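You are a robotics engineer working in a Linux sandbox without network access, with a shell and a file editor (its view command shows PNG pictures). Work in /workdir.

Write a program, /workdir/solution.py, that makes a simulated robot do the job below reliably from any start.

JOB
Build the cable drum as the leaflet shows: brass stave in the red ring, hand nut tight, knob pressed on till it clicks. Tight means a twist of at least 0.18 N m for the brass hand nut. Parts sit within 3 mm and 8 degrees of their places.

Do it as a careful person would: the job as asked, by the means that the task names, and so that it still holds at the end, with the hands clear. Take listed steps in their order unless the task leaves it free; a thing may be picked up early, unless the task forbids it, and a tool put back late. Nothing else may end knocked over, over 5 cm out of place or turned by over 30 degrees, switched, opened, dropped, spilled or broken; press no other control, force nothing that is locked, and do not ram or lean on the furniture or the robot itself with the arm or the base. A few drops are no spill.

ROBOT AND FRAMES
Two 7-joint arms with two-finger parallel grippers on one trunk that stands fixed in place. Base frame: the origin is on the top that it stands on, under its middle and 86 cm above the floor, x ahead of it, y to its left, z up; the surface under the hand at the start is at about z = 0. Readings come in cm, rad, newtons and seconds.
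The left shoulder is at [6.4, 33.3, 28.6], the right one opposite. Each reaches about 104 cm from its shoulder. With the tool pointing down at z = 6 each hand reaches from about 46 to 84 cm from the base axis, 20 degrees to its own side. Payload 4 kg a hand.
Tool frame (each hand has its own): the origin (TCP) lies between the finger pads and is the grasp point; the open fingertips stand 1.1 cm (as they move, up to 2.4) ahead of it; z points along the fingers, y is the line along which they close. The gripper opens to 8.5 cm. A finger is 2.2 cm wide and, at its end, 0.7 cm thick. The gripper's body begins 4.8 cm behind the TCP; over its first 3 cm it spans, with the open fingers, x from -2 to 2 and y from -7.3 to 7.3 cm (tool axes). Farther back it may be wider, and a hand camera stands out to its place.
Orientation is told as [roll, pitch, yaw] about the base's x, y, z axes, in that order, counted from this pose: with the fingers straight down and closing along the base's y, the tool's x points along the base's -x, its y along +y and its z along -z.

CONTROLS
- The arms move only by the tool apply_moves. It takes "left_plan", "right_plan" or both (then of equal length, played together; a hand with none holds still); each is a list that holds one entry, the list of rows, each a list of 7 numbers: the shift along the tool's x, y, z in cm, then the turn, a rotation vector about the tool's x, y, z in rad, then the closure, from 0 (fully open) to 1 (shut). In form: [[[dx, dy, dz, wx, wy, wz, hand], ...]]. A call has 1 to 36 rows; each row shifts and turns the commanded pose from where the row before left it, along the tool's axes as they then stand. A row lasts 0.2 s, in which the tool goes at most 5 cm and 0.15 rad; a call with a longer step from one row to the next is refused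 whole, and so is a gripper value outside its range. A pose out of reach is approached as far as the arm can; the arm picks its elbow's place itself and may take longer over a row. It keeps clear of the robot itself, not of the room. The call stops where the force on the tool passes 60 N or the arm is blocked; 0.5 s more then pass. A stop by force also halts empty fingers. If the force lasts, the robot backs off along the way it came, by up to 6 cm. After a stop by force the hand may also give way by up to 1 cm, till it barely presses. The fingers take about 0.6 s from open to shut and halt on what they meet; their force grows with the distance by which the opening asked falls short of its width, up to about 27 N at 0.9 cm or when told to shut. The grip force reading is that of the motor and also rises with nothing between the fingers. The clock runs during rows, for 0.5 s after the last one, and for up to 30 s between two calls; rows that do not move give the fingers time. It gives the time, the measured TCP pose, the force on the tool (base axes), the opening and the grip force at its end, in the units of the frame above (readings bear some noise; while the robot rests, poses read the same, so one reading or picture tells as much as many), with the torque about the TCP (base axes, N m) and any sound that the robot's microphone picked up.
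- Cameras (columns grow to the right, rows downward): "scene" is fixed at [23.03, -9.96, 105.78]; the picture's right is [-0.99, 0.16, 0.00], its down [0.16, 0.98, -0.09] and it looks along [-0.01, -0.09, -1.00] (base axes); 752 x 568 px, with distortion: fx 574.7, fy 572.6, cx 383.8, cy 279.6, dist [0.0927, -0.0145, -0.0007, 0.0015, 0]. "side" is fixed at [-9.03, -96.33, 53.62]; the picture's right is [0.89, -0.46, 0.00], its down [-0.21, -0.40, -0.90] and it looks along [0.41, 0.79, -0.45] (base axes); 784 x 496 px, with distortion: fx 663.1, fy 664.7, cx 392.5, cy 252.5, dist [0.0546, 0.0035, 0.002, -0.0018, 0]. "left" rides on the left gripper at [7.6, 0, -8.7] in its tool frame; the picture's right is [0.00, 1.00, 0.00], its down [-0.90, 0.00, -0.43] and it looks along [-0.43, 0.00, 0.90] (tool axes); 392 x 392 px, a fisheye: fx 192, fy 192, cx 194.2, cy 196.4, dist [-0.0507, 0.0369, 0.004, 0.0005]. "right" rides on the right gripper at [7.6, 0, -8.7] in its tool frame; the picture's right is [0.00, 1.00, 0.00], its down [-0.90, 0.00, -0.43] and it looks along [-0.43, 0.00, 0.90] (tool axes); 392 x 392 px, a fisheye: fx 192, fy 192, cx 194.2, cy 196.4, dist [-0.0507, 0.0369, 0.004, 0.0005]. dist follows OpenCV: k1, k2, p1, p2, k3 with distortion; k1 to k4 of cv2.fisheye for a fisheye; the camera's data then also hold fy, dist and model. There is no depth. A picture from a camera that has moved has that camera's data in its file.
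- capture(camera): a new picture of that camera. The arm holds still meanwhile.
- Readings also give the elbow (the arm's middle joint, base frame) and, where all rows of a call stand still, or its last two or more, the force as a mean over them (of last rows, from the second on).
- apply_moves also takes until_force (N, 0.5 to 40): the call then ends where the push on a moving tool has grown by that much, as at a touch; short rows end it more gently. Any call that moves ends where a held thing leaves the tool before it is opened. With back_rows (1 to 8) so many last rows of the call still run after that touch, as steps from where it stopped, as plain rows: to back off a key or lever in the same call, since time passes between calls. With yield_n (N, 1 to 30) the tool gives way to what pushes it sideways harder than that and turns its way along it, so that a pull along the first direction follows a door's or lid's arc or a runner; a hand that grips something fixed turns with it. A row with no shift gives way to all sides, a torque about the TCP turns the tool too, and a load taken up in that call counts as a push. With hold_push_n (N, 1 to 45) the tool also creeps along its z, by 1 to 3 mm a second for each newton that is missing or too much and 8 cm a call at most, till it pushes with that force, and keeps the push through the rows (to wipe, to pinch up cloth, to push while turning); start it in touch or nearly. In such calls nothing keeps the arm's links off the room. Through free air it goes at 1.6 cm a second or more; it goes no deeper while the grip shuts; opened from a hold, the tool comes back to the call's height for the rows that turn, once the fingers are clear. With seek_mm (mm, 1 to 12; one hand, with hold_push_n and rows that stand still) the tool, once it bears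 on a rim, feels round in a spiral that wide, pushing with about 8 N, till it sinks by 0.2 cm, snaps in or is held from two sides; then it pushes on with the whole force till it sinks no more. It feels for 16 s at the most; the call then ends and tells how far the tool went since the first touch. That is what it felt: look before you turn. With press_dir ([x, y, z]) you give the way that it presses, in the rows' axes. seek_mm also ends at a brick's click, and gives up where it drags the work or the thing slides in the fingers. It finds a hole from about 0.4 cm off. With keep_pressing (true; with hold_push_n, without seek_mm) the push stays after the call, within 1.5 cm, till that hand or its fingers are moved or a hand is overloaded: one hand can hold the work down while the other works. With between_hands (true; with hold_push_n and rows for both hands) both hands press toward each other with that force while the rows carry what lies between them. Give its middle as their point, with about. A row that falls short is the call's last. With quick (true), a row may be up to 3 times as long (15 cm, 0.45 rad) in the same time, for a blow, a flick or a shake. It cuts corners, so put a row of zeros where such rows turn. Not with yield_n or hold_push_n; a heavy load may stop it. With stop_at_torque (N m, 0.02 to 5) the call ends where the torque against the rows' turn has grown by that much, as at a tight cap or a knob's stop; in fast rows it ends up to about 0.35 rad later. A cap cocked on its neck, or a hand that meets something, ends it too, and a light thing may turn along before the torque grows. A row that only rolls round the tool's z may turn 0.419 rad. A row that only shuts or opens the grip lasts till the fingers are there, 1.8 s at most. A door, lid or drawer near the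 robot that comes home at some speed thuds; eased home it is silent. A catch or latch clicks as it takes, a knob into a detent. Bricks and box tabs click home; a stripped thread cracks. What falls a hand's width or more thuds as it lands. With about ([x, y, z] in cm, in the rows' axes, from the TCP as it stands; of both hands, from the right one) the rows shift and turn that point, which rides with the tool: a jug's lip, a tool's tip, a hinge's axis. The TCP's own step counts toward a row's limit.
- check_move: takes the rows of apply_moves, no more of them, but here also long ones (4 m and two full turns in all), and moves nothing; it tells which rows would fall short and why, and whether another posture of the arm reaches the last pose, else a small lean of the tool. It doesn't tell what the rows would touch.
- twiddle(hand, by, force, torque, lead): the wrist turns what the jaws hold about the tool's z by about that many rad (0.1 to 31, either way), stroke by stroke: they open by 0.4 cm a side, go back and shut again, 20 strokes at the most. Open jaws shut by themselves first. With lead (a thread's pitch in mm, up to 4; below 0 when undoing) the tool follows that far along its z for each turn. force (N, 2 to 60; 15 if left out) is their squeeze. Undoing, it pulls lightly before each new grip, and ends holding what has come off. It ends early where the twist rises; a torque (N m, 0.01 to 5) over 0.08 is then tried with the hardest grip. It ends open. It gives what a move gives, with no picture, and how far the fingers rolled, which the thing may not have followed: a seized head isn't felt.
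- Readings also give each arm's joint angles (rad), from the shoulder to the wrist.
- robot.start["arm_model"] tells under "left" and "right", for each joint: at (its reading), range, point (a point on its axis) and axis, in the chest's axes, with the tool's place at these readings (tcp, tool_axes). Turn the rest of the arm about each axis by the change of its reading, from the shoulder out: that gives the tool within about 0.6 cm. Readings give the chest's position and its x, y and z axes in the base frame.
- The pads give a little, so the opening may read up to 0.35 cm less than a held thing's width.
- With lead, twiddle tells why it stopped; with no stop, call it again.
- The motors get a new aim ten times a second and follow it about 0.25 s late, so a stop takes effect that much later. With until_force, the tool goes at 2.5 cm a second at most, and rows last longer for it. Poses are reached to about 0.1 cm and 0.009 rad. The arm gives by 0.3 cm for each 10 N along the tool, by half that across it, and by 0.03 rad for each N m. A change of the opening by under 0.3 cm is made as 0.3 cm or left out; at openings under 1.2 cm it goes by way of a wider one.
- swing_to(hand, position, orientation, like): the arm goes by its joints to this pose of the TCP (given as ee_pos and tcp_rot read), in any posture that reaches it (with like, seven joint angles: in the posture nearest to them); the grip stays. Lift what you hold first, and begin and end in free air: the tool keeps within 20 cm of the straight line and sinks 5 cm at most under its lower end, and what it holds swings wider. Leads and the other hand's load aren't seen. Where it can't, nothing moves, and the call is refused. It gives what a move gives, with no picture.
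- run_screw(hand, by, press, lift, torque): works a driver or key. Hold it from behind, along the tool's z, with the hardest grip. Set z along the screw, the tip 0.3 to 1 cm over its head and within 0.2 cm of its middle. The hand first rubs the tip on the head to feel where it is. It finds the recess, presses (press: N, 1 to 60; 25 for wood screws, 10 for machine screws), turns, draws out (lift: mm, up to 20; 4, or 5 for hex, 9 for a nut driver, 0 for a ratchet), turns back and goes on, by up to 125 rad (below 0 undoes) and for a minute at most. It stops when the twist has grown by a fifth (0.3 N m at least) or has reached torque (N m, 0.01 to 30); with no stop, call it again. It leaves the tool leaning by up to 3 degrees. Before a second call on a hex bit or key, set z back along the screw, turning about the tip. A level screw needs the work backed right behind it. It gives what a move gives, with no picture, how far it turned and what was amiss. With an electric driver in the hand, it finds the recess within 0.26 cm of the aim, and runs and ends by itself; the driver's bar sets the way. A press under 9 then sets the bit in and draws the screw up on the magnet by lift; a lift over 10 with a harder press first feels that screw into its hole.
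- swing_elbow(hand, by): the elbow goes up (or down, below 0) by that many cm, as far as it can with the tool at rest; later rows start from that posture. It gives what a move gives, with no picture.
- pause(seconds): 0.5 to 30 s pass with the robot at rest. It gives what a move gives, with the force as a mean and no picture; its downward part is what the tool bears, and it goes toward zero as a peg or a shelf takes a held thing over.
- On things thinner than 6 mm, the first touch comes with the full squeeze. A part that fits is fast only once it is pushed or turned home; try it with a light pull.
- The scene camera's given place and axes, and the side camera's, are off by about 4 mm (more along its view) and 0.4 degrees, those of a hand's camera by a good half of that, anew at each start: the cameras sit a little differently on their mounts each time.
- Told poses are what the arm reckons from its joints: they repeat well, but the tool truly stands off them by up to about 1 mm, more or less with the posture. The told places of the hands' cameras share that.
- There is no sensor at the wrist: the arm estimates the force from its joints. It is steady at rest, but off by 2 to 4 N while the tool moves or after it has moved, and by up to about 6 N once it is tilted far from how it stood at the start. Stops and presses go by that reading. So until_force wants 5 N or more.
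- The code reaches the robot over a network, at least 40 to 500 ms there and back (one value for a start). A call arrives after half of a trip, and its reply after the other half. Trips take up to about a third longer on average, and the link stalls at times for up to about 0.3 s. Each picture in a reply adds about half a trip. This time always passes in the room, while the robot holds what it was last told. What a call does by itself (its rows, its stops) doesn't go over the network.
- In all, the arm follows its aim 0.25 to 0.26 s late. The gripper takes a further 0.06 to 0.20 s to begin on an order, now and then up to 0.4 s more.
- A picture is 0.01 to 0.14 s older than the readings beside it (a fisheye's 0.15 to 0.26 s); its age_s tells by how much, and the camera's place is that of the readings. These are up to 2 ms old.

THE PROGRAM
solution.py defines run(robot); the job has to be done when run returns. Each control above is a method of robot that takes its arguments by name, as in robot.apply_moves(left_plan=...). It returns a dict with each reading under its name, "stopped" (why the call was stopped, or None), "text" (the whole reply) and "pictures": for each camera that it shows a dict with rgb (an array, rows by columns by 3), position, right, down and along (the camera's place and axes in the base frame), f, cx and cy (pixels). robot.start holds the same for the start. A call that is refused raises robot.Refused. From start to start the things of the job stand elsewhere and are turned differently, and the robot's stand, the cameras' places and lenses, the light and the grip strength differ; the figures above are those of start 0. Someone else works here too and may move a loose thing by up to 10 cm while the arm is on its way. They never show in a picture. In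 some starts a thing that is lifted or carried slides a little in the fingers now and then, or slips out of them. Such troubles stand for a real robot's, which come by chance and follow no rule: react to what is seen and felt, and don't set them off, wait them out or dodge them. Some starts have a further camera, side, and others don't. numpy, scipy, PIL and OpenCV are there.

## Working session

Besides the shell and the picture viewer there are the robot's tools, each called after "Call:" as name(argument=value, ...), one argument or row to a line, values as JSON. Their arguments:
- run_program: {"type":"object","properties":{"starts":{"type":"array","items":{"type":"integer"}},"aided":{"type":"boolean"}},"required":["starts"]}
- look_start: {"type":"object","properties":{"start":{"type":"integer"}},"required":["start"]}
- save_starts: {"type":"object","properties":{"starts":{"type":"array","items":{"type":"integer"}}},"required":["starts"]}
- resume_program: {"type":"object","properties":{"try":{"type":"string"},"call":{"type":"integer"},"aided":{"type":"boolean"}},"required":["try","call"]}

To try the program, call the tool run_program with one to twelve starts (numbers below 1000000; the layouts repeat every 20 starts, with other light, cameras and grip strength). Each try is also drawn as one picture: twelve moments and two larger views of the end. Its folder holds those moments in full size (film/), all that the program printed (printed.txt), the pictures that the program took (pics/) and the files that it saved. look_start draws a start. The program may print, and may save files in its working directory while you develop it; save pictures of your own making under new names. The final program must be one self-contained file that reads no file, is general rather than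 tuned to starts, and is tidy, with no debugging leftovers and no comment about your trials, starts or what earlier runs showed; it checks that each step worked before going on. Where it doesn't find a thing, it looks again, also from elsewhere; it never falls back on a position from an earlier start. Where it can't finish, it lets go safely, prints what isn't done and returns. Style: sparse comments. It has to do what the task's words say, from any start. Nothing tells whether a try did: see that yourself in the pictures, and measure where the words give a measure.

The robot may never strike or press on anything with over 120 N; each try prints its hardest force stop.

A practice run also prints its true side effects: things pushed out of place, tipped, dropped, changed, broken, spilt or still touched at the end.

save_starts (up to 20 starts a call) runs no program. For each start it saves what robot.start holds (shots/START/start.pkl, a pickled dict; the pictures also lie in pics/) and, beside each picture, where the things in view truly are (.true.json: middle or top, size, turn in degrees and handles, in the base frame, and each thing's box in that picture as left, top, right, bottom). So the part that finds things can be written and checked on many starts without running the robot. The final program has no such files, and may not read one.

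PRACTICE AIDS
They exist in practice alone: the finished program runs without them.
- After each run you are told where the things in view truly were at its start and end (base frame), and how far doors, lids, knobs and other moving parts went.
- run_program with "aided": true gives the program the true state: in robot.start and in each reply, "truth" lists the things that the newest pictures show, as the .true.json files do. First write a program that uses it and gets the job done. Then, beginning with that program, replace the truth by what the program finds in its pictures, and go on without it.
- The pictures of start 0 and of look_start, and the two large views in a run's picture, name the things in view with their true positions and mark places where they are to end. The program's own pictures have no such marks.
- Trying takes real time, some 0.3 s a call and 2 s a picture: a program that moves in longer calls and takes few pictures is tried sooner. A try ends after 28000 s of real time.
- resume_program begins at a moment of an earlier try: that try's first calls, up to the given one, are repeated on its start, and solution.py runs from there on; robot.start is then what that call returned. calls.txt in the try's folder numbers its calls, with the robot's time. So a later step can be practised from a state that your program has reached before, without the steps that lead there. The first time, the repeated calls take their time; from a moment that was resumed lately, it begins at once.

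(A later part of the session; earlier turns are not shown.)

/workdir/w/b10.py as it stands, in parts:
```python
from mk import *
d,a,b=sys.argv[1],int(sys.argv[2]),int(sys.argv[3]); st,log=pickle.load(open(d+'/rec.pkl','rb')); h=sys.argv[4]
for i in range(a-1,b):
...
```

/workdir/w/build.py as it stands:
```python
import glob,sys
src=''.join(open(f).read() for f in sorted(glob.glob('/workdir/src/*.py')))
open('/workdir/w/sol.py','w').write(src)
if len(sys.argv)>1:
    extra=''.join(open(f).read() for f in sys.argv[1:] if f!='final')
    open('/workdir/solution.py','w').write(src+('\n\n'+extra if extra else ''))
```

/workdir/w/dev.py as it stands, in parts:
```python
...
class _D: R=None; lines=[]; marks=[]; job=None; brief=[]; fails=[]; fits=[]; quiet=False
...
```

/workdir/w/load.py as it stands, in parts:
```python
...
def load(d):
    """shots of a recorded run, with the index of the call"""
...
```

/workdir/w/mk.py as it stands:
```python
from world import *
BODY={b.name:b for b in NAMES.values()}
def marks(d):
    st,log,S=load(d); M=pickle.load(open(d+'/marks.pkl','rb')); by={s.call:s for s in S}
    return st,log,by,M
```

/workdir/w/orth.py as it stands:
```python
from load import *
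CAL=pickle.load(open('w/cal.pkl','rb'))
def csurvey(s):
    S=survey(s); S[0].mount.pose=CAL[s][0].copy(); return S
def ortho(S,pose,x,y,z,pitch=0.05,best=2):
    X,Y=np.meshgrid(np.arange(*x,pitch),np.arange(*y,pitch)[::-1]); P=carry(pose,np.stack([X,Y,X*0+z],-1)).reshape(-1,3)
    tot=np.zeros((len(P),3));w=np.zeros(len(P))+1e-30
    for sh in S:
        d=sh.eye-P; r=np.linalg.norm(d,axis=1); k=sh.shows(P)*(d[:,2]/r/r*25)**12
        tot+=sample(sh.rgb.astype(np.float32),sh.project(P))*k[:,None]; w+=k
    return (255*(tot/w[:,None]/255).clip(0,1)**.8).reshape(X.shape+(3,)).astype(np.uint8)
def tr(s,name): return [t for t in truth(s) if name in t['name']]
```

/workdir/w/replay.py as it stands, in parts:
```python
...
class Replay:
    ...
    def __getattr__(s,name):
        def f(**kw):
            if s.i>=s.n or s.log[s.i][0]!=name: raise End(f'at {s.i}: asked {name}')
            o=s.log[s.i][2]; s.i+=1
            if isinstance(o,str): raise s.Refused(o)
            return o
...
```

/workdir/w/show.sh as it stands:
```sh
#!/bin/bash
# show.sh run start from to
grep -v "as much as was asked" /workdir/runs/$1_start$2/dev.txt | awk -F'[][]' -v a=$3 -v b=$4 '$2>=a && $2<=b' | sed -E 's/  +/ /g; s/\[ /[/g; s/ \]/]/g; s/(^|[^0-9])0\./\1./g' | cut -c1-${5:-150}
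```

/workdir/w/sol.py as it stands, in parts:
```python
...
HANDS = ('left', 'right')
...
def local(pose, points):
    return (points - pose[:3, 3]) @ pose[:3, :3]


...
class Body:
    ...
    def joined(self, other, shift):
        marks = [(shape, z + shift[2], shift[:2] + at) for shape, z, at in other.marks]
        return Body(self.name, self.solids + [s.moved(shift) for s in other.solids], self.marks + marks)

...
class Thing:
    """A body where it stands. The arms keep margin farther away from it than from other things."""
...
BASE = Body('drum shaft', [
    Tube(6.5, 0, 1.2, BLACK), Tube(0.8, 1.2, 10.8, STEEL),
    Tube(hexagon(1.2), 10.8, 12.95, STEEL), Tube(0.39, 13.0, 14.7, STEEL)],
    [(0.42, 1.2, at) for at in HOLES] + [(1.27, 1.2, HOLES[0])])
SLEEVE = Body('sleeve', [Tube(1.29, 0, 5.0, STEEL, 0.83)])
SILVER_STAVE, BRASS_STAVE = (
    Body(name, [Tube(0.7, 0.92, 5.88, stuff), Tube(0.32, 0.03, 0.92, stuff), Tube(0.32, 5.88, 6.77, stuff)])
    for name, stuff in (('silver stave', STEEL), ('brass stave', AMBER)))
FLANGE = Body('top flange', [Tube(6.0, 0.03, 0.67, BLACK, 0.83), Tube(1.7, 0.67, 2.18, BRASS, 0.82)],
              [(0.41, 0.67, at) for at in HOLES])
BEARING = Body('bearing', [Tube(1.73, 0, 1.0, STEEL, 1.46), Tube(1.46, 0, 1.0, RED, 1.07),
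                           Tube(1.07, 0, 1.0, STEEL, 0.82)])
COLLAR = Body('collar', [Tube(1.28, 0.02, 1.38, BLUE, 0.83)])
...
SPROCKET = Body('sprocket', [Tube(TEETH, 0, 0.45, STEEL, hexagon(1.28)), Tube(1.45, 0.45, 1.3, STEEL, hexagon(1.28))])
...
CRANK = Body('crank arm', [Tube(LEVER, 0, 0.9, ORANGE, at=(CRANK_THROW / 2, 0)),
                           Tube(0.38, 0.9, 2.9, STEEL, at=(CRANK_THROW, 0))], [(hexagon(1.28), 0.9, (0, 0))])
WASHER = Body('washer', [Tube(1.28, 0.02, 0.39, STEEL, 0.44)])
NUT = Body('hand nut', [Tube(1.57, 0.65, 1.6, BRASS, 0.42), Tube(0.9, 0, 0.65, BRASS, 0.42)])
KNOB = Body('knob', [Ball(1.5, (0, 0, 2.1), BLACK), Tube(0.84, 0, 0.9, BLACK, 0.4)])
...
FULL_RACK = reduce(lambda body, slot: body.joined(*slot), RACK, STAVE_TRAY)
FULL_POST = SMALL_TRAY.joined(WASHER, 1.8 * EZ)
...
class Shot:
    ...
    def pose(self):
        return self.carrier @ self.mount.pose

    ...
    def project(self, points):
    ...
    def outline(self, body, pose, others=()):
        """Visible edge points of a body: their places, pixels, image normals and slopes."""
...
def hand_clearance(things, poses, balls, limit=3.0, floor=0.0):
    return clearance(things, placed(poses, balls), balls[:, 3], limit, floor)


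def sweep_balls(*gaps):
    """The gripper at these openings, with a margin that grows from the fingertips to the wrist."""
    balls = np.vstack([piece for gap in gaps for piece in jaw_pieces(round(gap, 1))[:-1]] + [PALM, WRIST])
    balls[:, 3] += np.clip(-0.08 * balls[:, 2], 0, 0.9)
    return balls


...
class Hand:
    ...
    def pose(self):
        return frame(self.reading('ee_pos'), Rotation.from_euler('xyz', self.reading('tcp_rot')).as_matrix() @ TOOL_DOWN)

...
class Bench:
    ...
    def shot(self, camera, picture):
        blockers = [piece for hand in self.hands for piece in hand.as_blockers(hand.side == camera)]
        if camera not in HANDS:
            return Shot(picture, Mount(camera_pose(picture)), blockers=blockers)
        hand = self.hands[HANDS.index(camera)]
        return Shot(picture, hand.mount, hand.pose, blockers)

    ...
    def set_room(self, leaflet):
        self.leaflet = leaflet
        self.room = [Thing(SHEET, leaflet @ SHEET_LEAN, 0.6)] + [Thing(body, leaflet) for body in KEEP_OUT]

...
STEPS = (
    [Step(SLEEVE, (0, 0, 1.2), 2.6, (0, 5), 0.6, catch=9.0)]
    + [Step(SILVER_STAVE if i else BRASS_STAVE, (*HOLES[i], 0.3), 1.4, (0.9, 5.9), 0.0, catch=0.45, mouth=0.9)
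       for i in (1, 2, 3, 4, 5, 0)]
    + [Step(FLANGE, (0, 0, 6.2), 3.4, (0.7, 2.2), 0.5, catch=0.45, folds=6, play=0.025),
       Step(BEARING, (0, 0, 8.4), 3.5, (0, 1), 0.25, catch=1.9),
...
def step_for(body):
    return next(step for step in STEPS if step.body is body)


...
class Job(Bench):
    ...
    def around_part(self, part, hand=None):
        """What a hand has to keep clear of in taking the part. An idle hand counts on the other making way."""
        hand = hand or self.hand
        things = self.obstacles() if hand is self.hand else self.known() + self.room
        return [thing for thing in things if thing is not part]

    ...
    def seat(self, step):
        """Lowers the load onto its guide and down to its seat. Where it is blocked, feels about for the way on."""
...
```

View /workdir/pics/v.png

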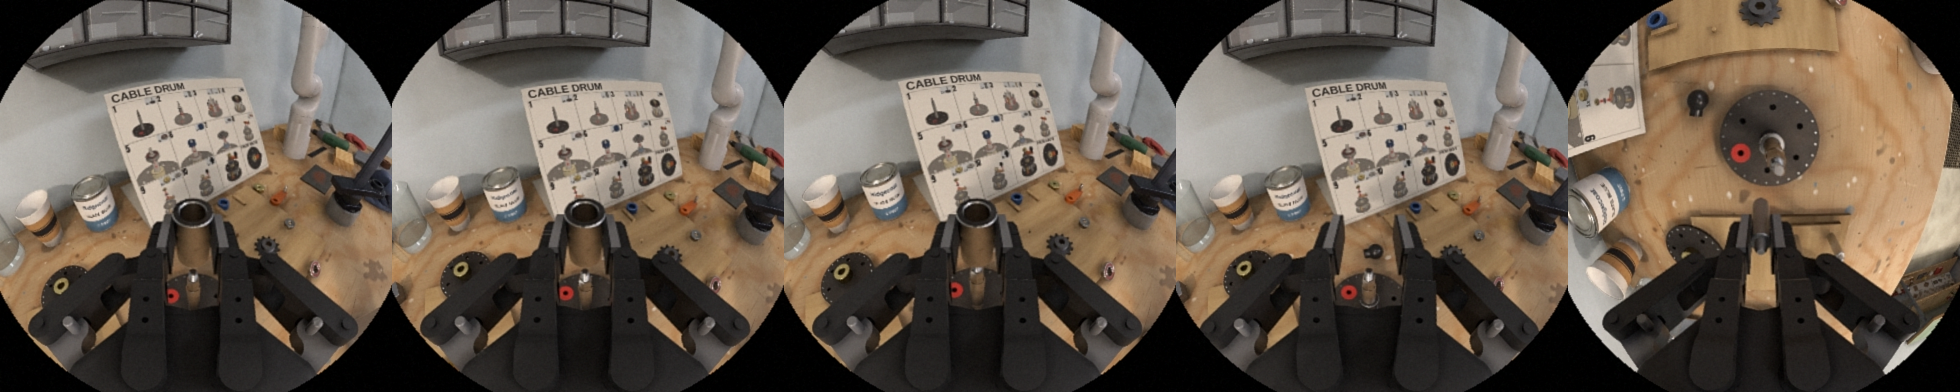

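```bash
cd /workdir; export OMP_NUM_THREADS=1; python3 w/crop.py "[(13,24,'silver stave',(146,253,(53.2,47))),(13,35,'silver stave',(95,260,(47.8,30.2))),(13,27,'brass stave',(305,413)),(13,33,'silver stave',(224,240,(39.8,33.4)))]"; cat w/b1.py; cat w/b7.py; cat w/b8.py
```

```text
from replay import *
S._D.quiet=True
d,n,name,at=sys.argv[1],int(sys.argv[2]),sys.argv[3],np.array(eval(sys.argv[4]))
body=getattr(S,name)
fp=S.find_part
def parts(f,shots,others):
    lines=max(S.slide(f.body,f.pose,shots,np.zeros((1,3)),others)[1],0); pts=S.carry(f.pose,f.body.skin[0])
    return 'sup %.2f lines %.2f col %.2f gap %.2f n %d'%(f.support,lines,S.colouring(f,shots,others),S.clearance(others,pts,np.zeros(len(pts))),f.count)
def find_part(b,patch,others,hints=()):
    r=fp(b,patch,others,hints)
    if b is body:
        masked=[t for t in others if t.body not in (S.SMALL_TRAY,S.STAVE_TRAY)]
        sp,sc=patch.spots(*S.TELLTALES[b],masked); k=np.linalg.norm((sp-at)[:,:2],axis=1).argmin()
        sh=S.best_views(patch.shots,sp[k],S.TELLTALES[b][1],others); f,w=S.recognise(b,sp[k],sh,others)
        print(len(S._D.R.log),'best',r[0] and r[0].middle,'%.2f'%r[1],'| rank',k,sp[k],'share %.2f'%(sc[k]/max(sc[0],.02)),'sc %.2f'%sc[k],'->',f.middle,'t%.0f'%np.degrees(S.tilt(f.pose)),'w %.2f'%w,parts(f,sh,others),'bare %.2f'%S.bare_around(f,sh,masked),len(sh))
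    return r
S.find_part=find_part
m=S.merit
def merit(f,shots,others):
    r=m(f,shots,others)
    if f.body is body and sys._getframe(1).f_code.co_name=='sight_part': print(len(S._D.R.log),'sight %.2f'%r,parts(f,shots,others))
    return r
S.merit=merit
replay(d,n)
# candidates of the stock-taking on recorded surveys, with their features
from mk import *
import sol
from multiprocessing import Pool
class R:
    Refused=Exception
    def __init__(s,st): s.start=st
class Off(Job):
    def park(s,h): pass
    def survey(s): s.shots=s.rec
def offline(d):
    st,log,S=load(d); j=Off(R(st)); S=[x for x in S if x.cam in HANDS][:9]; j.rec=S; j.get_bearings(); j.hand=j.hands[HANDS.index(S[0].cam)]; j.hand.mount=S[0].mount
    T={}
    for o in [st]+[l[2] for l in log[:S[-1].call+1]]:
        for t in (o.get('truth') or []) if not isinstance(o,str) else []: T[t['name']]=t
    return j,T,st,log
def feats(f,shots,others):
    masked=[t for t in others if t.body not in (SMALL_TRAY,STAVE_TRAY)]; pts=carry(f.pose,f.body.skin[0])
    return dict(sup=f.support,lines=max(slide(f.body,f.pose,shots,np.zeros((1,3)),others)[1],0),col=colouring(f,shots,others),gap=float(clearance(others,pts,np.zeros(len(pts)))),n=f.count,bare=bare_around(f,shots,masked),views=len(shots))
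def one(d):
    out=[]
    try:
        j,T,st,log=offline(d); b0=j.base.middle; patch=j.find_trays()
    except Exception as e: print(d,'FAIL',repr(e)); return out
    if 'flanged drum shaft' not in T: T={t['name']:t for t in truth(int(d.split('start')[1]))}
    print(d[5:],'base',(b0-T['flanged drum shaft']['centre']).round(1),(j.base.middle-T['flanged drum shaft']['centre']).round(2),'leaf',local(j.leaflet,j.base.middle)[:2].round(),'%.0f'%np.degrees(heading(j.leaflet)),flush=True) if 'v' in sys.argv else 0
    for body in (FLANGE,CRANK,COLLAR,BEARING,NUT,SPROCKET,KNOB,SLEEVE,SILVER_STAVE,WASHER):
        t=[t for n,t in T.items() if NAMES.get(n) is body]
        if not t: continue
        t=t[0] if body not in(SILVER_STAVE,WASHER) else dict(centre=(0,0,99),tilt=0); others=j.known(); masked=[x for x in others if x.body not in (SMALL_TRAY,STAVE_TRAY)]
        sp,sc=patch.spots(*TELLTALES[body],masked); C=[]
        for k,(p,c) in enumerate(zip(sp[:7],sc)):
            sh=best_views(patch.shots,p,TELLTALES[body][1],others)
            if not sh or c/max(sc[0],.02)<.25: continue
            f,w=recognise(body,p,sh,others); e=np.linalg.norm(f.middle-t['centre']); tl=np.degrees(tilt(f.pose)); tt=t['tilt']
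            if body in TWO_ENDED: tl,tt=min(tl,180-tl),min(tt,180-tt)
            C.append((f,w,e)); out.append(dict(d=d,name=body.name,k=k,sc=c,share=c/max(sc[0],.02),w=w,e=e,tl=tl,tt=tt,at=f.middle,**feats(f,sh,others)))
        good=[c for c in C if c[2]<1]
        if good: j.loose.append(max(good,key=lambda c:c[1])[0])
        elif t['centre'][2]<50: print(d,body.name,'no true candidate',t['centre'],t['tilt'],flush=True)
    return out
if __name__=='__main__':
    ds=sorted(sum([glob.glob(f'runs/{r}_start*') for r in sys.argv[1:]],[]))
    with Pool(2) as p: O=sum(p.map(one,ds,1),[])
    pickle.dump(O,open('/tmp/cands.pkl','wb'))
from mk import *
O=pickle.load(open('/tmp/cands.pkl','rb'))
F=eval('lambda o:'+(sys.argv[1] if len(sys.argv)>1 else "o['w']*o['share']**.3*o['bare']**1.5"))
def line(o): return f"{o['d'][6:8]}_{o['d'][14:]} {F(o):.2f} w{o['w']:.2f} s{o['sup']:.2f} l{o['lines']:.2f} c{o['col']:.2f} b{o['bare']:.2f} sh{o['share']:.2f} sc{o['sc']:.2f} n{o['n']} {o['at'].round(1)}"
for nm in sorted({o['name'] for o in O}):
    A=[o for o in O if o['name']==nm]; T=[max([o for o in A if o['d']==d and o['e']<1],key=F,default=None) for d in {o['d'] for o in A}]; T=sorted([t for t in T if t],key=F)
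    N=sorted([o for o in A if o['e']>2.5],key=F,reverse=True)
    print(nm,'true',len(T),'med %.2f'%np.median([F(t) for t in T] or [0]),'tilt errs',[(t['d'][14:],round(t['tl']),t['tt']) for t in T if abs(t['tl']-t['tt'])>6])
    for o in T[:2]: print('   T',line(o))
    for o in N[:2]: print('   F',line(o))
```

View /workdir/pics/v.png

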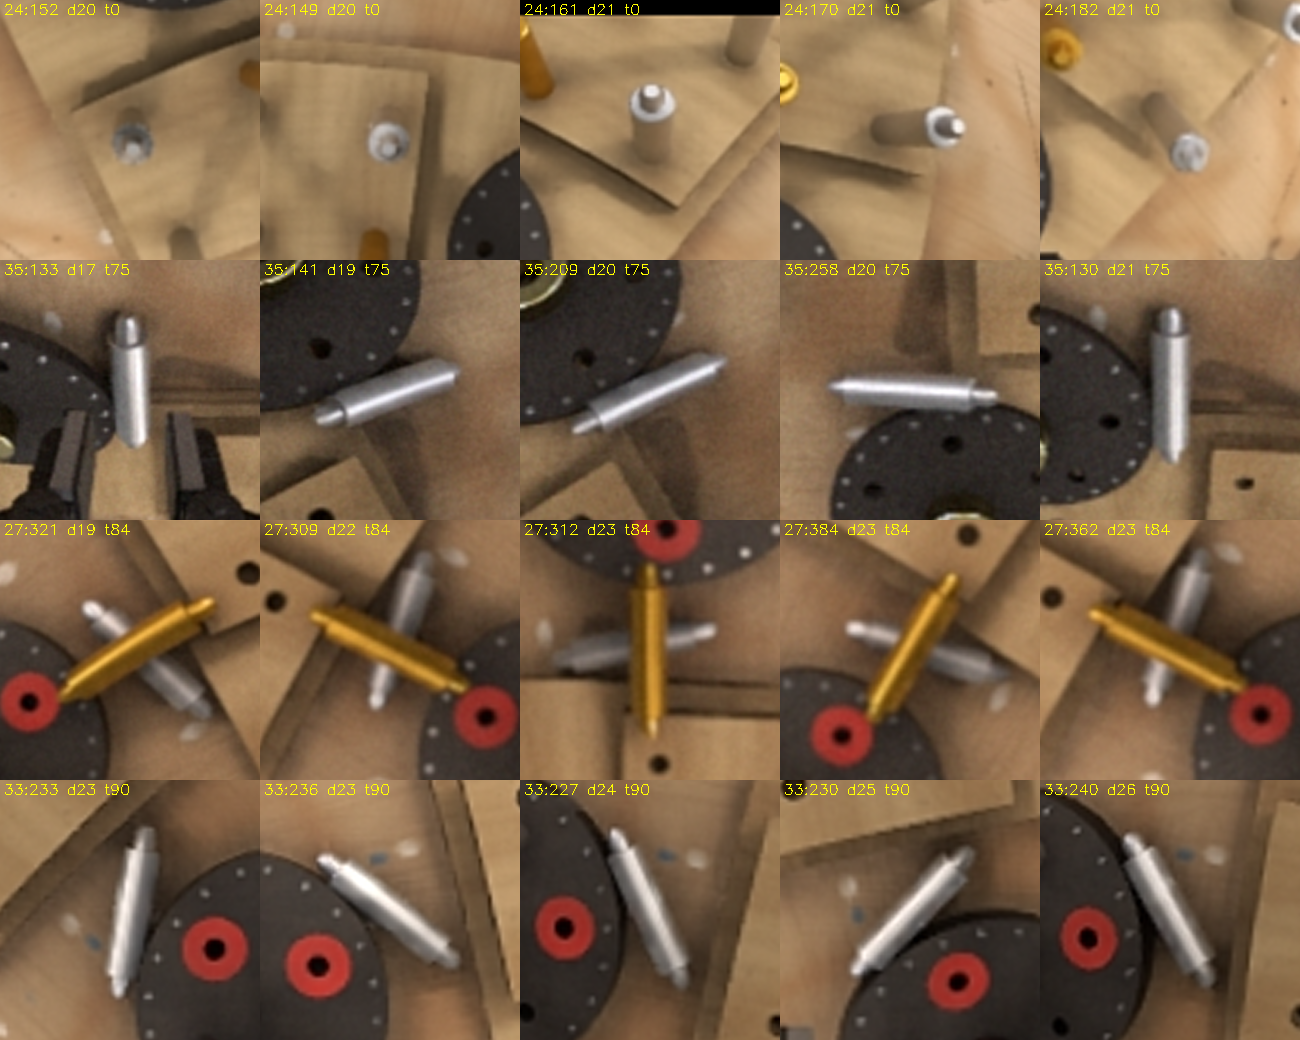

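```bash
cd /workdir; export OMP_NUM_THREADS=1; cp -r src src_013; cat > w/snap.py <<'E'
"""python3 w/snap.py RUN START CALL... : replays with the sources of that run and saves the world model at the given calls"""
import sys,pickle,glob,numpy as np,importlib,os
run,start,calls=sys.argv[1],sys.argv[2],sorted(map(int,sys.argv[3:]))
extra=open(f'/workdir/src_{run}/extra.txt').read()
src=''.join(open(f).read() for f in sorted(glob.glob(f'/workdir/src_{run}/*.py')))+'\n\n'+extra
name=f'snap_{run}_{os.getpid()}'; open(f'/tmp/{name}.py','w').write(src); sys.path.insert(0,'/tmp'); S=importlib.import_module(name)
class End(BaseException): pass
def state(j,n):
    T=lambda t:t and (t.body.name,t.pose)
    return dict(start=R.start,readings=j.link.readings,leaflet=j.leaflet,base=j.base.pose,seated=list(seated),trays=[T(t) for t in j.trays],loose=[T(t) for t in j.loose],lost=T(j.lost),
      hand=j.hand.side,worker=j.worker.side,mounts=[h.mount.pose for h in j.hands],load=T(j.hand.load),shots=[(c,p,r) for c,p,r in pics],nsurvey=len(j.shots),truth=S._D.R.truth)
seated=[]; pics=[]
ois=S.Job.on_its_seat
def f(s,step):
    r=ois(s,step)
    if r: seated.append(S.STEPS.index(step))
    return r
S.Job.on_its_seat=f
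class Replay:
    class Refused(Exception): pass
    def __init__(s,d): s.start,s.log=pickle.load(open(d+'/rec.pkl','rb')); s.i=0
    def __getattr__(s,name):
        def f(**kw):
            if calls and s.i>=calls[0]:
                pickle.dump(state(S._D.job,s.i),open(f'/workdir/snaps/{run}_{start}_{calls.pop(0)}.pkl','wb'))
            if not calls or s.i>=len(s.log) or s.log[s.i][0]!=name: raise End(f'at {s.i}: asked {name}')
            o=s.log[s.i][2]; s.i+=1
            if isinstance(o,str): raise s.Refused(o)
            if name=='capture': pics.append((s.i,kw['camera'],(o['pictures'][kw['camera']],{k:v for k,v in S._D.job.link.readings.items() if k not in('pictures',)},o.get('truth'))))
            return o
        return f
S._D.quiet=True; R=Replay(f'/workdir/runs/{run}_start{start}')
try: S.run(R)
except End as e: print(start,'end',e)
E
cat w/dev.py w/drop.py > src_013/extra.txt; mkdir -p snaps
(python3 w/snap.py 013 27 289 318 ; python3 w/snap.py 013 35 107 427; python3 w/snap.py 013 26 321; python3 w/snap.py 013 25 533) > /tmp/s1.log 2>&1 &
(python3 w/snap.py 013 33 236; python3 w/snap.py 013 24 158; python3 w/snap.py 013 36 66 150; python3 w/snap.py 013 22 646 ) > /tmp/s2.log 2>&1 &
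f() { echo "=== $1"; awk -F'[][]' -v a=$2 -v b=$3 '$2>=a && $2<=b' runs/013_start$1/dev.txt | grep -E "TAKE|DROP|TROUBLE|FOUND|MAKE ROOM|seated.*False|DRUM|MOVED" | grep -v "injected slip" | sed -E 's/  +/ /g; s/\[ /[/g; s/ \]/]/g; s/(^|[^0-9])0\./\1./g; s/ t [0-9.]+$//' | cut -c1-110; }; f 22 560 700; f 25 480 540; f 29 30 800 | grep -v "^.[0-9]*. TAKE" ; f 21 30 800 | grep -v "^.[0-9]*. TAKE"
```

```text
=== 22
[561] DROP crank arm [23.39 -3.06 10.64]
[571] FOUND crank arm [22.33 -4.13 2.45] from [23.38 -3.06 10.6] | err [.23 .17 .25] tilt .0/11 dyaw 1.8
[571] TAKE crank arm [22.33 -4.13 2.45] tilt 0 cost 4.1 lean -15 w 2.4/4.2 left
[578] TROUBLE the crank arm does not lie as was thought (merit .28 gap 4.17)
[579] TAKE crank arm [22.17 -4.73 2.45] tilt 0 cost 3.5 lean -15 w 2.4/4.2 left
[633] seated crank arm False dz .18 merit .09; higher dz 3.17 merit .07 | err [.83 7.47 11.62] tilt 13.7/113 d
[646] FOUND crank arm [27.66 18.19 1.2] from [28.15 26.03 13.79] | err [-.14 -.11 -.2] tilt 111.2/113 dyaw .3
[646] MAKE ROOM crank arm
[646] TROUBLE neither hand can take the crank arm (merit .32 gap 3.25)
[646] TAKE washer [18.45 6.67 2.] tilt 0 cost 1.6 lean 15 w 2.6/4.4 left
[670] TAKE hand nut [12.98 -.24 .8] tilt 0 cost 2.2 lean -15 w 3.2/5.0 left
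[693] TAKE knob [37.29 7.44 2.79] tilt 0 cost 1.4 lean 0 w 3.0/4.8 left
=== 25
[487] FOUND knob [39.56 3.18 1.24] from [34.01 -.29 8.03] | err [.16 .08 -.16] tilt 70.2/88
[487] TAKE knob [39.56 3.18 1.24] tilt 70 cost 5.3 lean 90 w 3.0/4.8 left
[519] seated knob False dz .04 merit .12; higher dz 1.80 merit .12 | err [2.91 -5.2 13.34] tilt .0/104
[533] FOUND knob [43.48 30.61 1.56] from [46.52 25.75 15.33] | err [-.02 -.09 .06] tilt 104.0/104
[533] MAKE ROOM knob
[533] TROUBLE neither hand can take the knob (merit .04 gap 3.84)
=== 29
[42] DROP sleeve [22.61 18.89 12.99]
[44] MOVED red ball bearing [18.5, 14.8, 1.5] -> [18.0, 14.8, 1.5] 0 tcp [23.53 19.15 15.41]
[58] FOUND sleeve [20.83 14.93 2.29] from [22.61 18.88 12.95] | err [-.07 .03 -.01] tilt 90.0/90
[148] DROP silver stave [41.46 41.62 9.85]
[165] FOUND silver stave [41.44 41.55 4.37] from [41.45 41.63 9.8] | err [.04 .05 -.13] tilt .0/0
[172] TROUBLE the silver stave does not lie as was thought (merit .40 gap 3.2)
[177] TROUBLE the silver stave does not lie as was thought (merit .37 gap 3.2)
[289] DROP silver stave [32.93 23.1 17.01]
[299] FOUND silver stave [32.84 23.12 4.57] from [32.96 23.13 16.98] | err [-.06 .02 -.03] tilt .0/0
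[357] DROP brass stave [49.81 41.79 8.42]
[391] FOUND brass stave [49.84 41.77 4.37] from [49.81 41.78 8.43] | err [-.06 -.03 -.13] tilt .0/0
[427] DROP top flange [52.93 25.2 14.75]
[437] FOUND top flange [52.75 25.24 1.85] from [52.98 25.15 14.75] | err [.05 .04 -.05] tilt 8.1/8 dyaw .3
[464] TROUBLE the bearing does not lie as was thought (merit .45 gap 5.36)
[528] DROP sprocket [25.25 12.25 8.39]
[538] FOUND sprocket [25.24 12.25 1.65] from [25.25 12.22 8.38] | err [-.06 .05 -.05] tilt .0/0 dyaw -.3
[568] MAKE ROOM crank arm
[590] FOUND crank arm [46.07 19.16 1.45] from [46.07 19.14 1.44] | err [-.03 -.04 -.05] tilt .0/0 dyaw -1.2
=== 21
[213] DROP top flange [31.93 26.02 18.83]
[253] DROP collar [14.45 -3.32 4.98]
[263] FOUND collar [13.58 -3.68 .68] from [14.44 -3.33 4.96] | err [-.02 .02 -.02] tilt .0/0
[271] TROUBLE the collar is not where it was (merit .00 gap 4.35)
[278] FOUND collar [8.09 -.15 .68] from [13.58 -3.68 .68] | err [-.01 .05 -.02] tilt .0/0
[367] DROP washer [32.03 25.98 17.99]
[410] DROP knob [28.5 7.83 9.59]
[420] FOUND knob [28.45 7.76 2.79] from [28.5 7.82 9.55] | err [.05 -.04 -.01] tilt .0/0
[449] seated knob False dz -.06 merit .25; higher dz 1.35 merit .19 | err [.47 .37 1.13] tilt .0/16
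[477] FOUND knob [27.66 22.65 3.03] from [27.06 22.39 15.27] | err [1.06 .35 -10.57] tilt 89.2/16
[477] MAKE ROOM knob
[477] TROUBLE neither hand can take the knob (merit .14 gap 3.84)
```

```bash
cd /workdir; w/show.sh 013 22 545 646 135 | head -60
```

```text
[547] TROUBLE the arm was stopped on its way: injected slip (merit .33 gap .0)
[550] drum d [.14 -.07] -.0 sup .44 | err [-.1 -.08 -.05] tilt .0/0 dyaw -.3
[550] seated sprocket True dz -.16 merit .59; higher dz -.14 merit .59 | err [-.1 -.09 -.21] tilt .0/0 dyaw -.2
[550] TAKE crank arm [23.21 -3.2 2.45] tilt 0 cost 5.2 lean 0 w 2.4/4.2 left t 948.1
[554] part d [.18 .16 -.] merit .50 sup .54 | err [.18 -.04 -.05] tilt .0/0 dyaw -.1
[557] part d [.01 .01 -.] merit .43 sup .43 | err [.2 -.04 -.05] tilt .0/0 dyaw .3
[561] DROP crank arm [23.39 -3.06 10.64]
[563] heard thud
[564] TROUBLE the hand was stopped on its way up: injected slip (merit .43 gap .0)
[571] find crank arm .38 [22.33 -4.13 2.45] | err [.23 .17 .25] tilt .0/11 dyaw 1.8 2
[571] FOUND crank arm [22.33 -4.13 2.45] from [23.38 -3.06 10.6] | err [.23 .17 .25] tilt .0/11 dyaw 1.8
[571] TAKE crank arm [22.33 -4.13 2.45] tilt 0 cost 4.1 lean -15 w 2.4/4.2 left t 993.9
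[575] part d [-.06 -.38 -.] merit .41 sup .46 | err [.17 -.21 .25] tilt .0/11 dyaw -.7
[578] part d [-.1 -.22 .] merit .28 sup .38 | err [.07 -.43 .25] tilt .0/11 dyaw -.9
[578] TROUBLE the crank arm does not lie as was thought (merit .28 gap 4.17)
[579] TAKE crank arm [22.17 -4.73 2.45] tilt 0 cost 3.5 lean -15 w 2.4/4.2 left t 1015.0
[583] part d [.05 .22 -.] merit .41 sup .45 | err [.13 -.21 .25] tilt .0/11 dyaw -.6
[586] part d [-.01 -.2 -.] merit .30 sup .42 | err [.11 -.42 .25] tilt .0/11 dyaw -.8
[590] held gap 2.4
[593] load d [. . .] [. . .] sup .30 | err [.16 .37 .29] tilt .2/12 dyaw -1.3
[593] drum d [-.06 .24] .0 sup .44 | err [-.16 .15 -.05] tilt .0/0 dyaw -.3
[596] load d [. . .] [. . .] sup .28 | err [.22 .37 .25] tilt .4/9 dyaw -1.4
[596] drum d [-.01 .01] -.0 sup .42 | err [-.17 .16 -.05] tilt .0/0 dyaw -.3
[598] down to [-.15 .06 1.07] F [4.8 -3.6 3.1] 
[601] load d [. . .] [. . .] sup .21 | err [.36 .49 1.65] tilt .5/51 dyaw -.4
[601] drum d [-.02 .05] .0 sup .39 | err [-.18 .21 -.05] tilt .0/0 dyaw -.3
[603] down to [.05 .11 .77] F [2.2 -2.1 .4] 
[606] load d [. . .] [. . .] sup .19 | err [.33 .42 1.71] tilt .8/57 dyaw .1
[606] drum d [.02 -.02] -.0 sup .46 | err [-.16 .19 -.05] tilt .0/0 dyaw -.3
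[608] down to [.02 .05 .69] F [2. -2.7 1.7] 
[611] load d [. . .] [. . .] sup .19 | err [.26 .42 1.77] tilt .3/58 dyaw .1
[611] drum d [-.01 -.01] -.0 sup .39 | err [-.18 .17 -.05] tilt .0/0 dyaw -.3
[613] down to [.02 .03 .66] F [4. -1.4 3.7] 
[616] load d [. . .] [. . .] sup .15 | err [.32 .42 1.8] tilt .2/59 dyaw -.8
[616] drum d [.01 .03] -.0 sup .43 | err [-.17 .2 -.05] tilt .0/0 dyaw -.3
[618] down to [-.01 .09 .67] F [2.7 -5. 4.9] 
[621] load d [. . .] [. . .] sup .16 | err [.36 .37 1.8] tilt .5/59 dyaw .6
[621] drum d [.02 .01] -.0 sup .43 | err [-.14 .2 -.05] tilt .0/0 dyaw -.3
[623] down to [.35 -.09 .22] F [-1. -2.8 2.4] 
[627] drum d [-.01 -.03] -.0 sup .49 | err [-.15 .18 -.05] tilt .0/0 dyaw -.3
[633] drum d [.37 -.24] -.0 sup .57 | err [.22 -.06 -.05] tilt .0/0 dyaw -.3
[633] seated crank arm False dz .18 merit .09; higher dz 3.17 merit .07 | err [.83 7.47 11.62] tilt 13.7/113 dyaw 69.3
[640] find crank arm .13 [27.92 18.76 2.45] | err [.12 .46 1.05] tilt .0/113 dyaw -174.6 2
[646] find crank arm .27 [27.66 18.19 1.2] | err [-.14 -.11 -.2] tilt 111.2/113 dyaw .3 4
[646] FOUND crank arm [27.66 18.19 1.2] from [28.15 26.03 13.79] | err [-.14 -.11 -.2] tilt 111.2/113 dyaw .3
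[646] MAKE ROOM crank arm
[646] TROUBLE neither hand can take the crank arm (merit .32 gap 3.25)
[646] TAKE washer [18.45 6.67 2.] tilt 0 cost 1.6 lean 15 w 2.6/4.4 left t 1112.8
```

```bash
cd /workdir; sleep 420; cat /tmp/s1.log /tmp/s2.log; ls -la snaps; cat w/world.py | head -60; cat w/ed.py
```

```text
27 end at 318: asked swing_to
33 end at 236: asked apply_moves
24 end at 158: asked swing_to
36 end at 150: asked apply_moves
total 142772
drwxr-xr-x  2 agent agent     4096 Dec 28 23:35 .
drwxr-xr-x 12 agent agent     4096 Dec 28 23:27 ..
-rw-r--r--  1 agent agent 20228873 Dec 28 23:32 013_24_158.pkl
-rw-r--r--  1 agent agent 32395612 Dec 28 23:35 013_27_289.pkl
-rw-r--r--  1 agent agent 35203486 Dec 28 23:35 013_27_318.pkl
-rw-r--r--  1 agent agent 27715856 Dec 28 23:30 013_33_236.pkl
-rw-r--r--  1 agent agent 20228675 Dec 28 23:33 013_36_150.pkl
-rw-r--r--  1 agent agent 10405185 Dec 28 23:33 013_36_66.pkl
from orth import *
NAMES={'flanged drum shaft':BASE,'brass stave':BRASS_STAVE,'silver stave':SILVER_STAVE,'long sleeve':SLEEVE,'top flange':FLANGE,'red ball bearing':BEARING,'blue collar':COLLAR,'drum sprocket':SPROCKET,'orange crank arm':CRANK,'thick washer':WASHER,'brass hand nut':NUT,'black crank knob':KNOB}
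def flatpose(t):
    b=NAMES[t['name']]; return frame(t['centre'])@spin(np.radians(t['yaw']))@frame(-b.middle)
def sub(f,a,b,c=1):
    f=__import__('glob').glob(f'/workdir/src/{f}*')[0] if f[0].isdigit() else f
    s=open(f).read(); assert a in s,(f,a); open(f,'w').write(s.replace(a,b,c))
def cut(f,a,b,new):
    f=__import__('glob').glob(f'/workdir/src/{f}*')[0] if f[0].isdigit() else f
    s=open(f).read(); i=s.index(a); j=s.index(b,i) if b else len(s); open(f,'w').write(s[:i]+new+s[j:])
```

```bash
cd /workdir; export OMP_NUM_THREADS=1; cat > w/sn.py <<'E'
"""from sn import * ; j,Z=snap('013_33_236') : a Job of the current sources in the saved state"""
import sys,pickle,glob,subprocess,time
subprocess.run([sys.executable,'/workdir/w/build.py']); sys.path.insert(0,'/workdir/w')
import sol; from sol import *
np.set_printoptions(precision=2,suppress=True,linewidth=200)
BODIES={b.name:b for b in vars(sol).values() if isinstance(b,Body) and b not in (FULL_RACK,FULL_POST)}
TRUE={'flanged drum shaft':BASE,'brass stave':BRASS_STAVE,'silver stave':SILVER_STAVE,'long sleeve':SLEEVE,'top flange':FLANGE,'red ball bearing':BEARING,'blue collar':COLLAR,'drum sprocket':SPROCKET,'orange crank arm':CRANK,'thick washer':WASHER,'brass hand nut':NUT,'black crank knob':KNOB}
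class R:
    Refused=Exception
    def __init__(s,st): s.start=st
def snap(name):
    Z=pickle.load(open(f'/workdir/snaps/{name}.pkl','rb')); j=Job(R(Z['start'])); T=lambda t:t and Thing(BODIES[t[0]],t[1])
    j.set_room(Z['leaflet']); body=BASE
    for i in Z['seated']: body=body.joined(STEPS[i].body,STEPS[i].seat[:3,3])
    j.base=Thing(body,Z['base']); j.trays=[T(t) for t in Z['trays']]; j.loose=[T(t) for t in Z['loose']]; j.lost=T(Z['lost'])
    j.hand=j.hands[HANDS.index(Z['hand'])]; j.worker=j.hands[HANDS.index(Z['worker'])]
    for h,m in zip(j.hands,Z['mounts']): h.mount.pose=m
    j.hand.load=T(Z['load']); by={}
    for call,cam,(pic,readings,truth) in Z['shots']:
        j.link.readings=readings; by[call]=j.shot(cam,pic); by[call].truth=truth
    j.link.readings=Z['readings']; j.shots=list(by.values())[:9]; j.by=by
    return j,Z
def show(shots,things,at,half=6,size=300,out='pics/v.png'):
    ims=[]
    for sh in shots:
        cc=sh.project(np.array(at,float)); k=size/2/(half*sh.focal[0]/np.linalg.norm(sh.eye-at))
        A=np.array([[k,0,size/2-k*cc[0]],[0,k,size/2-k*cc[1]]]); im=np.ascontiguousarray(cv2.warpAffine(sh.rgb,A,(size,size),flags=cv2.INTER_CUBIC))
        for t,c in zip(things,[(0,255,0),(255,0,255),(0,255,255)]*9):
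            for u in sh.outline(t.body,t.pose)[1]*k+A[:,2]: cv2.circle(im,tuple(int(x) for x in u),0,c,-1)
        ims.append(im)
    im=np.hstack(ims)
    if out: cv2.imwrite(out,im[...,::-1])
    return im
E
cat > w/p1.py <<'E'
from sn import *
for name in sys.argv[1:]:
    j,Z=snap(name); part=j.loose[0] if j.loose[0].body is SILVER_STAVE else [p for p in j.loose if p.body is SILVER_STAVE][0]
    print(name,part.body.name,part.middle,'in drum frame',local(j.base.pose,part.middle),'axis',j.base.pose[:3,:3].T@part.pose[:3,2],'leaf',local(j.leaflet,part.middle),'seated',Z['seated'])
    things=j.around_part(part)
    for grip in step_for(part.body).any_grips:
        if grip.width<6: continue
        tools=part.pose@grip.poses; balls=sweep_balls(grip.opening,grip.width)
        for t in tools:
            if t[2,2]<-.6:
                print('%.1f'%grip.opening,'lean %.0f'%np.degrees(np.arccos(-t[2,2])),t[:3,0].round(1),'floor %.2f'%hand_clearance([],t,balls),[(x.body.name[:8],round(float(hand_clearance([x],t,balls,floor=-99)),2)) for x in things if hand_clearance([x],t,balls,floor=-99)<.1])
E
python3 w/p1.py 013_33_236 013_27_289 | head -70; cat /tmp/s?.log
```

```text
013_33_236 silver stave [39.75 33.4   0.7 ] in drum frame [ 0.74 -7.58  0.7 ] axis [ 0.91  0.42 -0.  ] leaf [-22.4   36.06   0.7 ] seated [0, 1, 2, 3, 4]
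8.6 lean 45 [-0.1 -0.7 -0.7] floor -0.49 [('tray of ', -0.18), ('knob', -0.49), ('drum sha', -2.56)]
8.6 lean 30 [-0.2 -0.9 -0.5] floor -0.36 [('tray of ', -0.37), ('drum sha', -3.04)]
8.6 lean 15 [-0.2 -1.  -0.3] floor -0.17 [('tray of ', -0.58), ('drum sha', -0.96)]
8.6 lean 0 [-0.2 -1.   0. ] floor 0.06 [('tray of ', -0.51), ('drum sha', -0.93)]
8.6 lean 15 [-0.2 -0.9  0.3] floor -0.18 [('tray of ', -0.58), ('drum sha', -0.45)]
8.6 lean 30 [-0.2 -0.8  0.5] floor -0.37 [('tray of ', -0.59), ('drum sha', -0.47)]
8.6 lean 45 [-0.1 -0.7  0.7] floor -0.50 [('tray of ', -0.75), ('brass st', -0.04), ('drum sha', -0.26)]
8.6 lean 45 [-0.1 -0.7 -0.7] floor -0.14 [('knob', -0.32), ('drum sha', -2.32)]
8.6 lean 30 [-0.2 -0.9 -0.5] floor 0.07 [('tray of ', 0.07), ('drum sha', -2.88)]
8.6 lean 15 [-0.2 -1.  -0.3] floor 0.32 [('tray of ', -0.18), ('drum sha', -1.01)]
8.6 lean 0 [-0.2 -1.   0. ] floor 0.56 [('tray of ', -0.44), ('drum sha', -0.93)]
8.6 lean 15 [-0.2 -0.9  0.3] floor 0.30 [('tray of ', -0.48), ('drum sha', -0.32)]
8.6 lean 30 [-0.2 -0.8  0.5] floor 0.06 [('tray of ', -0.57), ('drum sha', -0.12)]
8.6 lean 45 [-0.1 -0.7  0.7] floor -0.15 [('tray of ', -0.69), ('brass st', 0.04)]
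7.6 lean 45 [-0.1 -0.7 -0.7] floor -0.49 [('tray of ', -0.27), ('knob', -0.49), ('drum sha', -2.56)]
7.6 lean 30 [-0.2 -0.9 -0.5] floor -0.36 [('tray of ', -0.37), ('drum sha', -3.04)]
7.6 lean 15 [-0.2 -1.  -0.3] floor -0.17 [('tray of ', -0.58), ('drum sha', -0.96)]
7.6 lean 0 [-0.2 -1.   0. ] floor 0.06 [('tray of ', -0.55), ('drum sha', -0.93)]
7.6 lean 15 [-0.2 -0.9  0.3] floor -0.18 [('tray of ', -0.56), ('drum sha', -0.45)]
7.6 lean 30 [-0.2 -0.8  0.5] floor -0.37 [('tray of ', -0.6), ('drum sha', -0.47)]
7.6 lean 45 [-0.1 -0.7  0.7] floor -0.50 [('tray of ', -0.75), ('drum sha', -0.26)]
7.6 lean 45 [-0.1 -0.7 -0.7] floor -0.14 [('tray of ', 0.05), ('knob', -0.32), ('drum sha', -2.32)]
7.6 lean 30 [-0.2 -0.9 -0.5] floor 0.07 [('tray of ', -0.03), ('drum sha', -2.88)]
7.6 lean 15 [-0.2 -1.  -0.3] floor 0.32 [('tray of ', -0.18), ('drum sha', -1.01)]
7.6 lean 0 [-0.2 -1.   0. ] floor 0.56 [('tray of ', -0.44), ('drum sha', -0.93)]
7.6 lean 15 [-0.2 -0.9  0.3] floor 0.30 [('tray of ', -0.48), ('drum sha', -0.32)]
7.6 lean 30 [-0.2 -0.8  0.5] floor 0.06 [('tray of ', -0.57), ('drum sha', -0.12)]
7.6 lean 45 [-0.1 -0.7  0.7] floor -0.15 [('tray of ', -0.69)]
013_27_289 silver stave [31.66 -7.    0.7 ] in drum frame [-1.54 -8.8   0.7 ] axis [0.99 0.16 0.  ] leaf [-16.11  36.83   0.7 ] seated [0, 1, 2, 3, 4]
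8.6 lean 53 [ 0.1 -0.6 -0.8] floor -2.08 [('tray of ', 0.07), ('drum sha', -3.18)]
8.6 lean 38 [ 0.2 -0.8 -0.6] floor -0.44 [('tray of ', -0.2), ('drum sha', -2.49)]
8.6 lean 23 [ 0.2 -0.9 -0.4] floor -0.28 [('tray of ', -0.44), ('drum sha', -1.95)]
8.6 lean 8 [ 0.2 -1.  -0.1] floor -0.06 [('tray of ', -0.38), ('drum sha', -0.57)]
8.6 lean 7 [ 0.2 -1.   0.1] floor -0.05 [('tray of ', -0.43), ('drum sha', -0.33)]
8.6 lean 22 [ 0.2 -0.9  0.4] floor -0.27 [('tray of ', -0.51)]
8.6 lean 37 [ 0.2 -0.8  0.6] floor -0.43 [('tray of ', -0.6), ('brass st', -1.92)]
8.6 lean 52 [ 0.1 -0.6  0.8] floor -0.53 [('tray of ', -0.86), ('brass st', -2.77)]
8.6 lean 53 [ 0.1 -0.6 -0.8] floor -1.78 [('drum sha', -2.83)]
8.6 lean 38 [ 0.2 -0.8 -0.6] floor -0.04 [('drum sha', -2.44)]
8.6 lean 23 [ 0.2 -0.9 -0.4] floor 0.18 [('tray of ', -0.04), ('drum sha', -1.47)]
8.6 lean 8 [ 0.2 -1.  -0.1] floor 0.44 [('tray of ', -0.29), ('drum sha', -0.5)]
8.6 lean 7 [ 0.2 -1.   0.1] floor 0.45 [('tray of ', -0.32), ('drum sha', -0.25)]
8.6 lean 22 [ 0.2 -0.9  0.4] floor 0.19 [('tray of ', -0.4)]
8.6 lean 37 [ 0.2 -0.8  0.6] floor -0.04 [('tray of ', -0.54), ('brass st', -1.94)]
8.6 lean 52 [ 0.1 -0.6  0.8] floor -0.22 [('tray of ', -0.58), ('brass st', -2.38)]
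7.6 lean 53 [ 0.1 -0.6 -0.8] floor -2.08 [('tray of ', 0.07), ('drum sha', -3.18)]
7.6 lean 38 [ 0.2 -0.8 -0.6] floor -0.44 [('tray of ', -0.2), ('drum sha', -2.49)]
7.6 lean 23 [ 0.2 -0.9 -0.4] floor -0.28 [('tray of ', -0.44), ('drum sha', -1.95)]
7.6 lean 8 [ 0.2 -1.  -0.1] floor -0.06 [('tray of ', -0.45), ('drum sha', -0.57)]
7.6 lean 7 [ 0.2 -1.   0.1] floor -0.05 [('tray of ', -0.42), ('drum sha', -0.33)]
7.6 lean 22 [ 0.2 -0.9  0.4] floor -0.27 [('tray of ', -0.48)]
7.6 lean 37 [ 0.2 -0.8  0.6] floor -0.43 [('tray of ', -0.65), ('brass st', -1.92)]
7.6 lean 52 [ 0.1 -0.6  0.8] floor -0.53 [('tray of ', -0.86), ('brass st', -2.77)]
7.6 lean 53 [ 0.1 -0.6 -0.8] floor -1.78 [('drum sha', -2.83)]
7.6 lean 38 [ 0.2 -0.8 -0.6] floor -0.04 [('drum sha', -2.44)]
7.6 lean 23 [ 0.2 -0.9 -0.4] floor 0.18 [('tray of ', -0.04), ('drum sha', -1.47)]
7.6 lean 8 [ 0.2 -1.  -0.1] floor 0.44 [('tray of ', -0.29), ('drum sha', -0.5)]
7.6 lean 7 [ 0.2 -1.   0.1] floor 0.45 [('tray of ', -0.32), ('drum sha', -0.25)]
7.6 lean 22 [ 0.2 -0.9  0.4] floor 0.19 [('tray of ', -0.44)]
7.6 lean 37 [ 0.2 -0.8  0.6] floor -0.04 [('tray of ', -0.52), ('brass st', -1.94)]
7.6 lean 52 [ 0.1 -0.6  0.8] floor -0.22 [('tray of ', -0.67), ('brass st', -2.38)]
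27 end at 318: asked swing_to
33 end at 236: asked apply_moves
24 end at 158: asked swing_to
36 end at 150: asked apply_moves
```

```bash
cd /workdir; export OMP_NUM_THREADS=1; cat /tmp/s?.log; ls snaps; python3 -c "import mujoco" ; python3 -c "import pybullet"; cat w/mock.py | head -70; cat w/t9.py
```

```text
27 end at 318: asked swing_to
33 end at 236: asked apply_moves
24 end at 158: asked swing_to
36 end at 150: asked apply_moves
013_24_158.pkl
013_27_289.pkl
013_27_318.pkl
013_33_236.pkl
013_35_107.pkl
013_36_150.pkl
013_36_66.pkl
from room import *
class Mock:
    """kinematic stand-in"""
    class Refused(Exception): pass
    def __init__(m,s):
        m.start=start(s); m.r=dict(m.start); m.A=arms(m.start); m.t=0; m.n={}
    def put(m,h,q):
        T=m.A[h].tool(q); m.r=dict(m.r); m.r[h+'_joint angles']=q; m.r[h+'_ee_pos']=T[:3,3]; m.r[h+'_tcp_rot']=Rotation.from_matrix(T[:3,:3]@TOOL_DOWN).as_euler('xyz')
    def swing_to(m,hand,position,orientation,like):
        m.t+=np.abs(np.array(like)-m.r[hand+'_joint angles']).max()/.33+1; m.n['swing']=m.n.get('swing',0)+1; m.put(hand,np.array(like)); return m.r
    def apply_moves(m,**kw):
        for h in HANDS:
            for row in kw.get(h+'_plan',[[]])[0]:
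                T=toolpose(m.r,h)@frame(row[:3],turn(row[3:6])); q=m.A[h].solve(T[None],np.array(m.r[h+'_joint angles'])[None],4)[0][0]; m.put(h,q); m.t+=.2
                m.r[h+'_finger_gap']=8.52*(1-row[6]) if row[6]<1 else getattr(m,'width',0)
        m.t+=.5; m.n['glide']=m.n.get('glide',0)+1; return m.r
    def twiddle(m,**k): return dict(m.r,stopped='twist')
    def pause(m,seconds): m.t+=seconds; return m.r
    def capture(m,camera): return m.start
if __name__=='__main__':
    import time
    for s in range(20):
        m=Mock(s); b=Bench(m); t=time.time()
        try: b.get_bearings()
        except Trouble as e: print('TROUBLE',e)
        R=inverse(room(s)); print(s,b.hand.side,pstr(R@b.leaflet),'park',(R@b.other(b.hand).pose)[:3,3].round(),b.other(b.hand).posture.round(1),m.n,round(m.t),round(time.time()-t,1),[int(np.degrees(np.pi-tilt(x.carrier))) for x in b.shots],[int(x.eye[2]) for x in b.shots])
from world import *
from mock import Mock
import time
from multiprocessing import Pool
R=pickle.load(open('w/found.pkl','rb'))
def setup(s):
    st,log,S=load(rundir(s)); m=Mock(s); m.r=dict(S[-1].r); b=Job(m); b.link.readings=m.r
    r=R[s]; b.set_room(r['leaflet']); b.base=Thing(BASE,CAL[s][1]); b.hand=b.worker=min(b.hands,key=lambda h:np.linalg.norm(h.arm.shoulder-b.base.middle))
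    b.trays=[Thing(STAVE_TRAY,r['trays'][0]),Thing(SMALL_TRAY,r['trays'][1])]; b.shots=csurvey(s)
    b.loose=[Thing(x,r['trays'][0]@frame(a)) for x,a in RACK]+[Thing(x,r[x.name]) for x in (WASHER,FLANGE,CRANK,COLLAR,BEARING,NUT,SPROCKET,KNOB,SLEEVE) if x.name in r]
    return m,b
class Fake(Job):
    def look(s,camera=None): return type('S',(),dict(carrier=s.hand.pose))
    def calibrate(s,shots): pass
    def sight_part(s,part,shots): return part
    def sight_drum(s,*a): return True
    def drum_is_gone(s,*a): return False
    def sight_crank(s): s.looks_at(carry(s.base.pose@step_for(CRANK).seat,3*EX),2)
    def nip_up(s,o): return .4
    def touch_top(s,step): Job.touch_top(s,step); s.link.sounds+='snap'; return 0
    def sight_load(s,*a): pass
    def search(s,body,near): s.line+=f'->{s.lost.middle[:2].round()}t{np.degrees(tilt(s.lost.pose)):.0f}'; return Thing(body,raised(s.lost.pose,-lowest(body,s.lost.pose)))
    def on_its_seat(s,step): s.lost=None; s.base=Thing(s.base.body.joined(step.body,step.seat[:3,3]),s.base.pose); return True
    def take(s,part,plan):
        g=plan.grip.poses[plan.turn]; s.line+=f' {part.body.name[:3]}{plan.cost:.0f}/{np.degrees(np.arctan2(g[2,0],-g[2,2])):.0f}'+('*' if s.hand is not s.worker else '')+('~' if np.hypot(*plan.way[5,:2])>2 else '')
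        s.link.robot.width=plan.grip.width; Job.take(s,part,plan)
    def recover(s):
        Job.recover(s)
_ti=Trouble.__init__
B=[]
def _t(s,m):
    _ti(s,m)
    if 'no clear way' not in m: B[-1].line+=' !'+m
Trouble.__init__=_t
import sol; sol.hexagon_agrees=lambda *a:True
def job(s):
    m,b=setup(s); b.__class__=Fake; B.append(b); b.line=f'{s:2d}'; t0=time.time(); m.r['stopped']=None
    try:
        for st in STEPS:
            if len(sys.argv)>2 and st.body in (SILVER_STAVE,BRASS_STAVE): b.loose.remove([t for t in b.loose if t.body is st.body][0]); b.lost=None; b.on_its_seat(st); continue
            b.install(st)
            if st.body is NUT: b.tighten(st)
            if st.body is KNOB: b.press_on(st)
    except Trouble as e: b.line+=f' FAIL {e}'
    print(b.line,f'{time.time()-t0:.0f}s sim {m.t:.0f}',flush=True)
if __name__=='__main__':
    ss=eval(sys.argv[1]) if len(sys.argv)>1 else range(20)
    with Pool(2) as p: p.map(job,ss,1)Traceback (most recent call last):
  File "<string>", line 1, in <module>
    import pybullet
ModuleNotFoundError: No module named 'pybullet'
```

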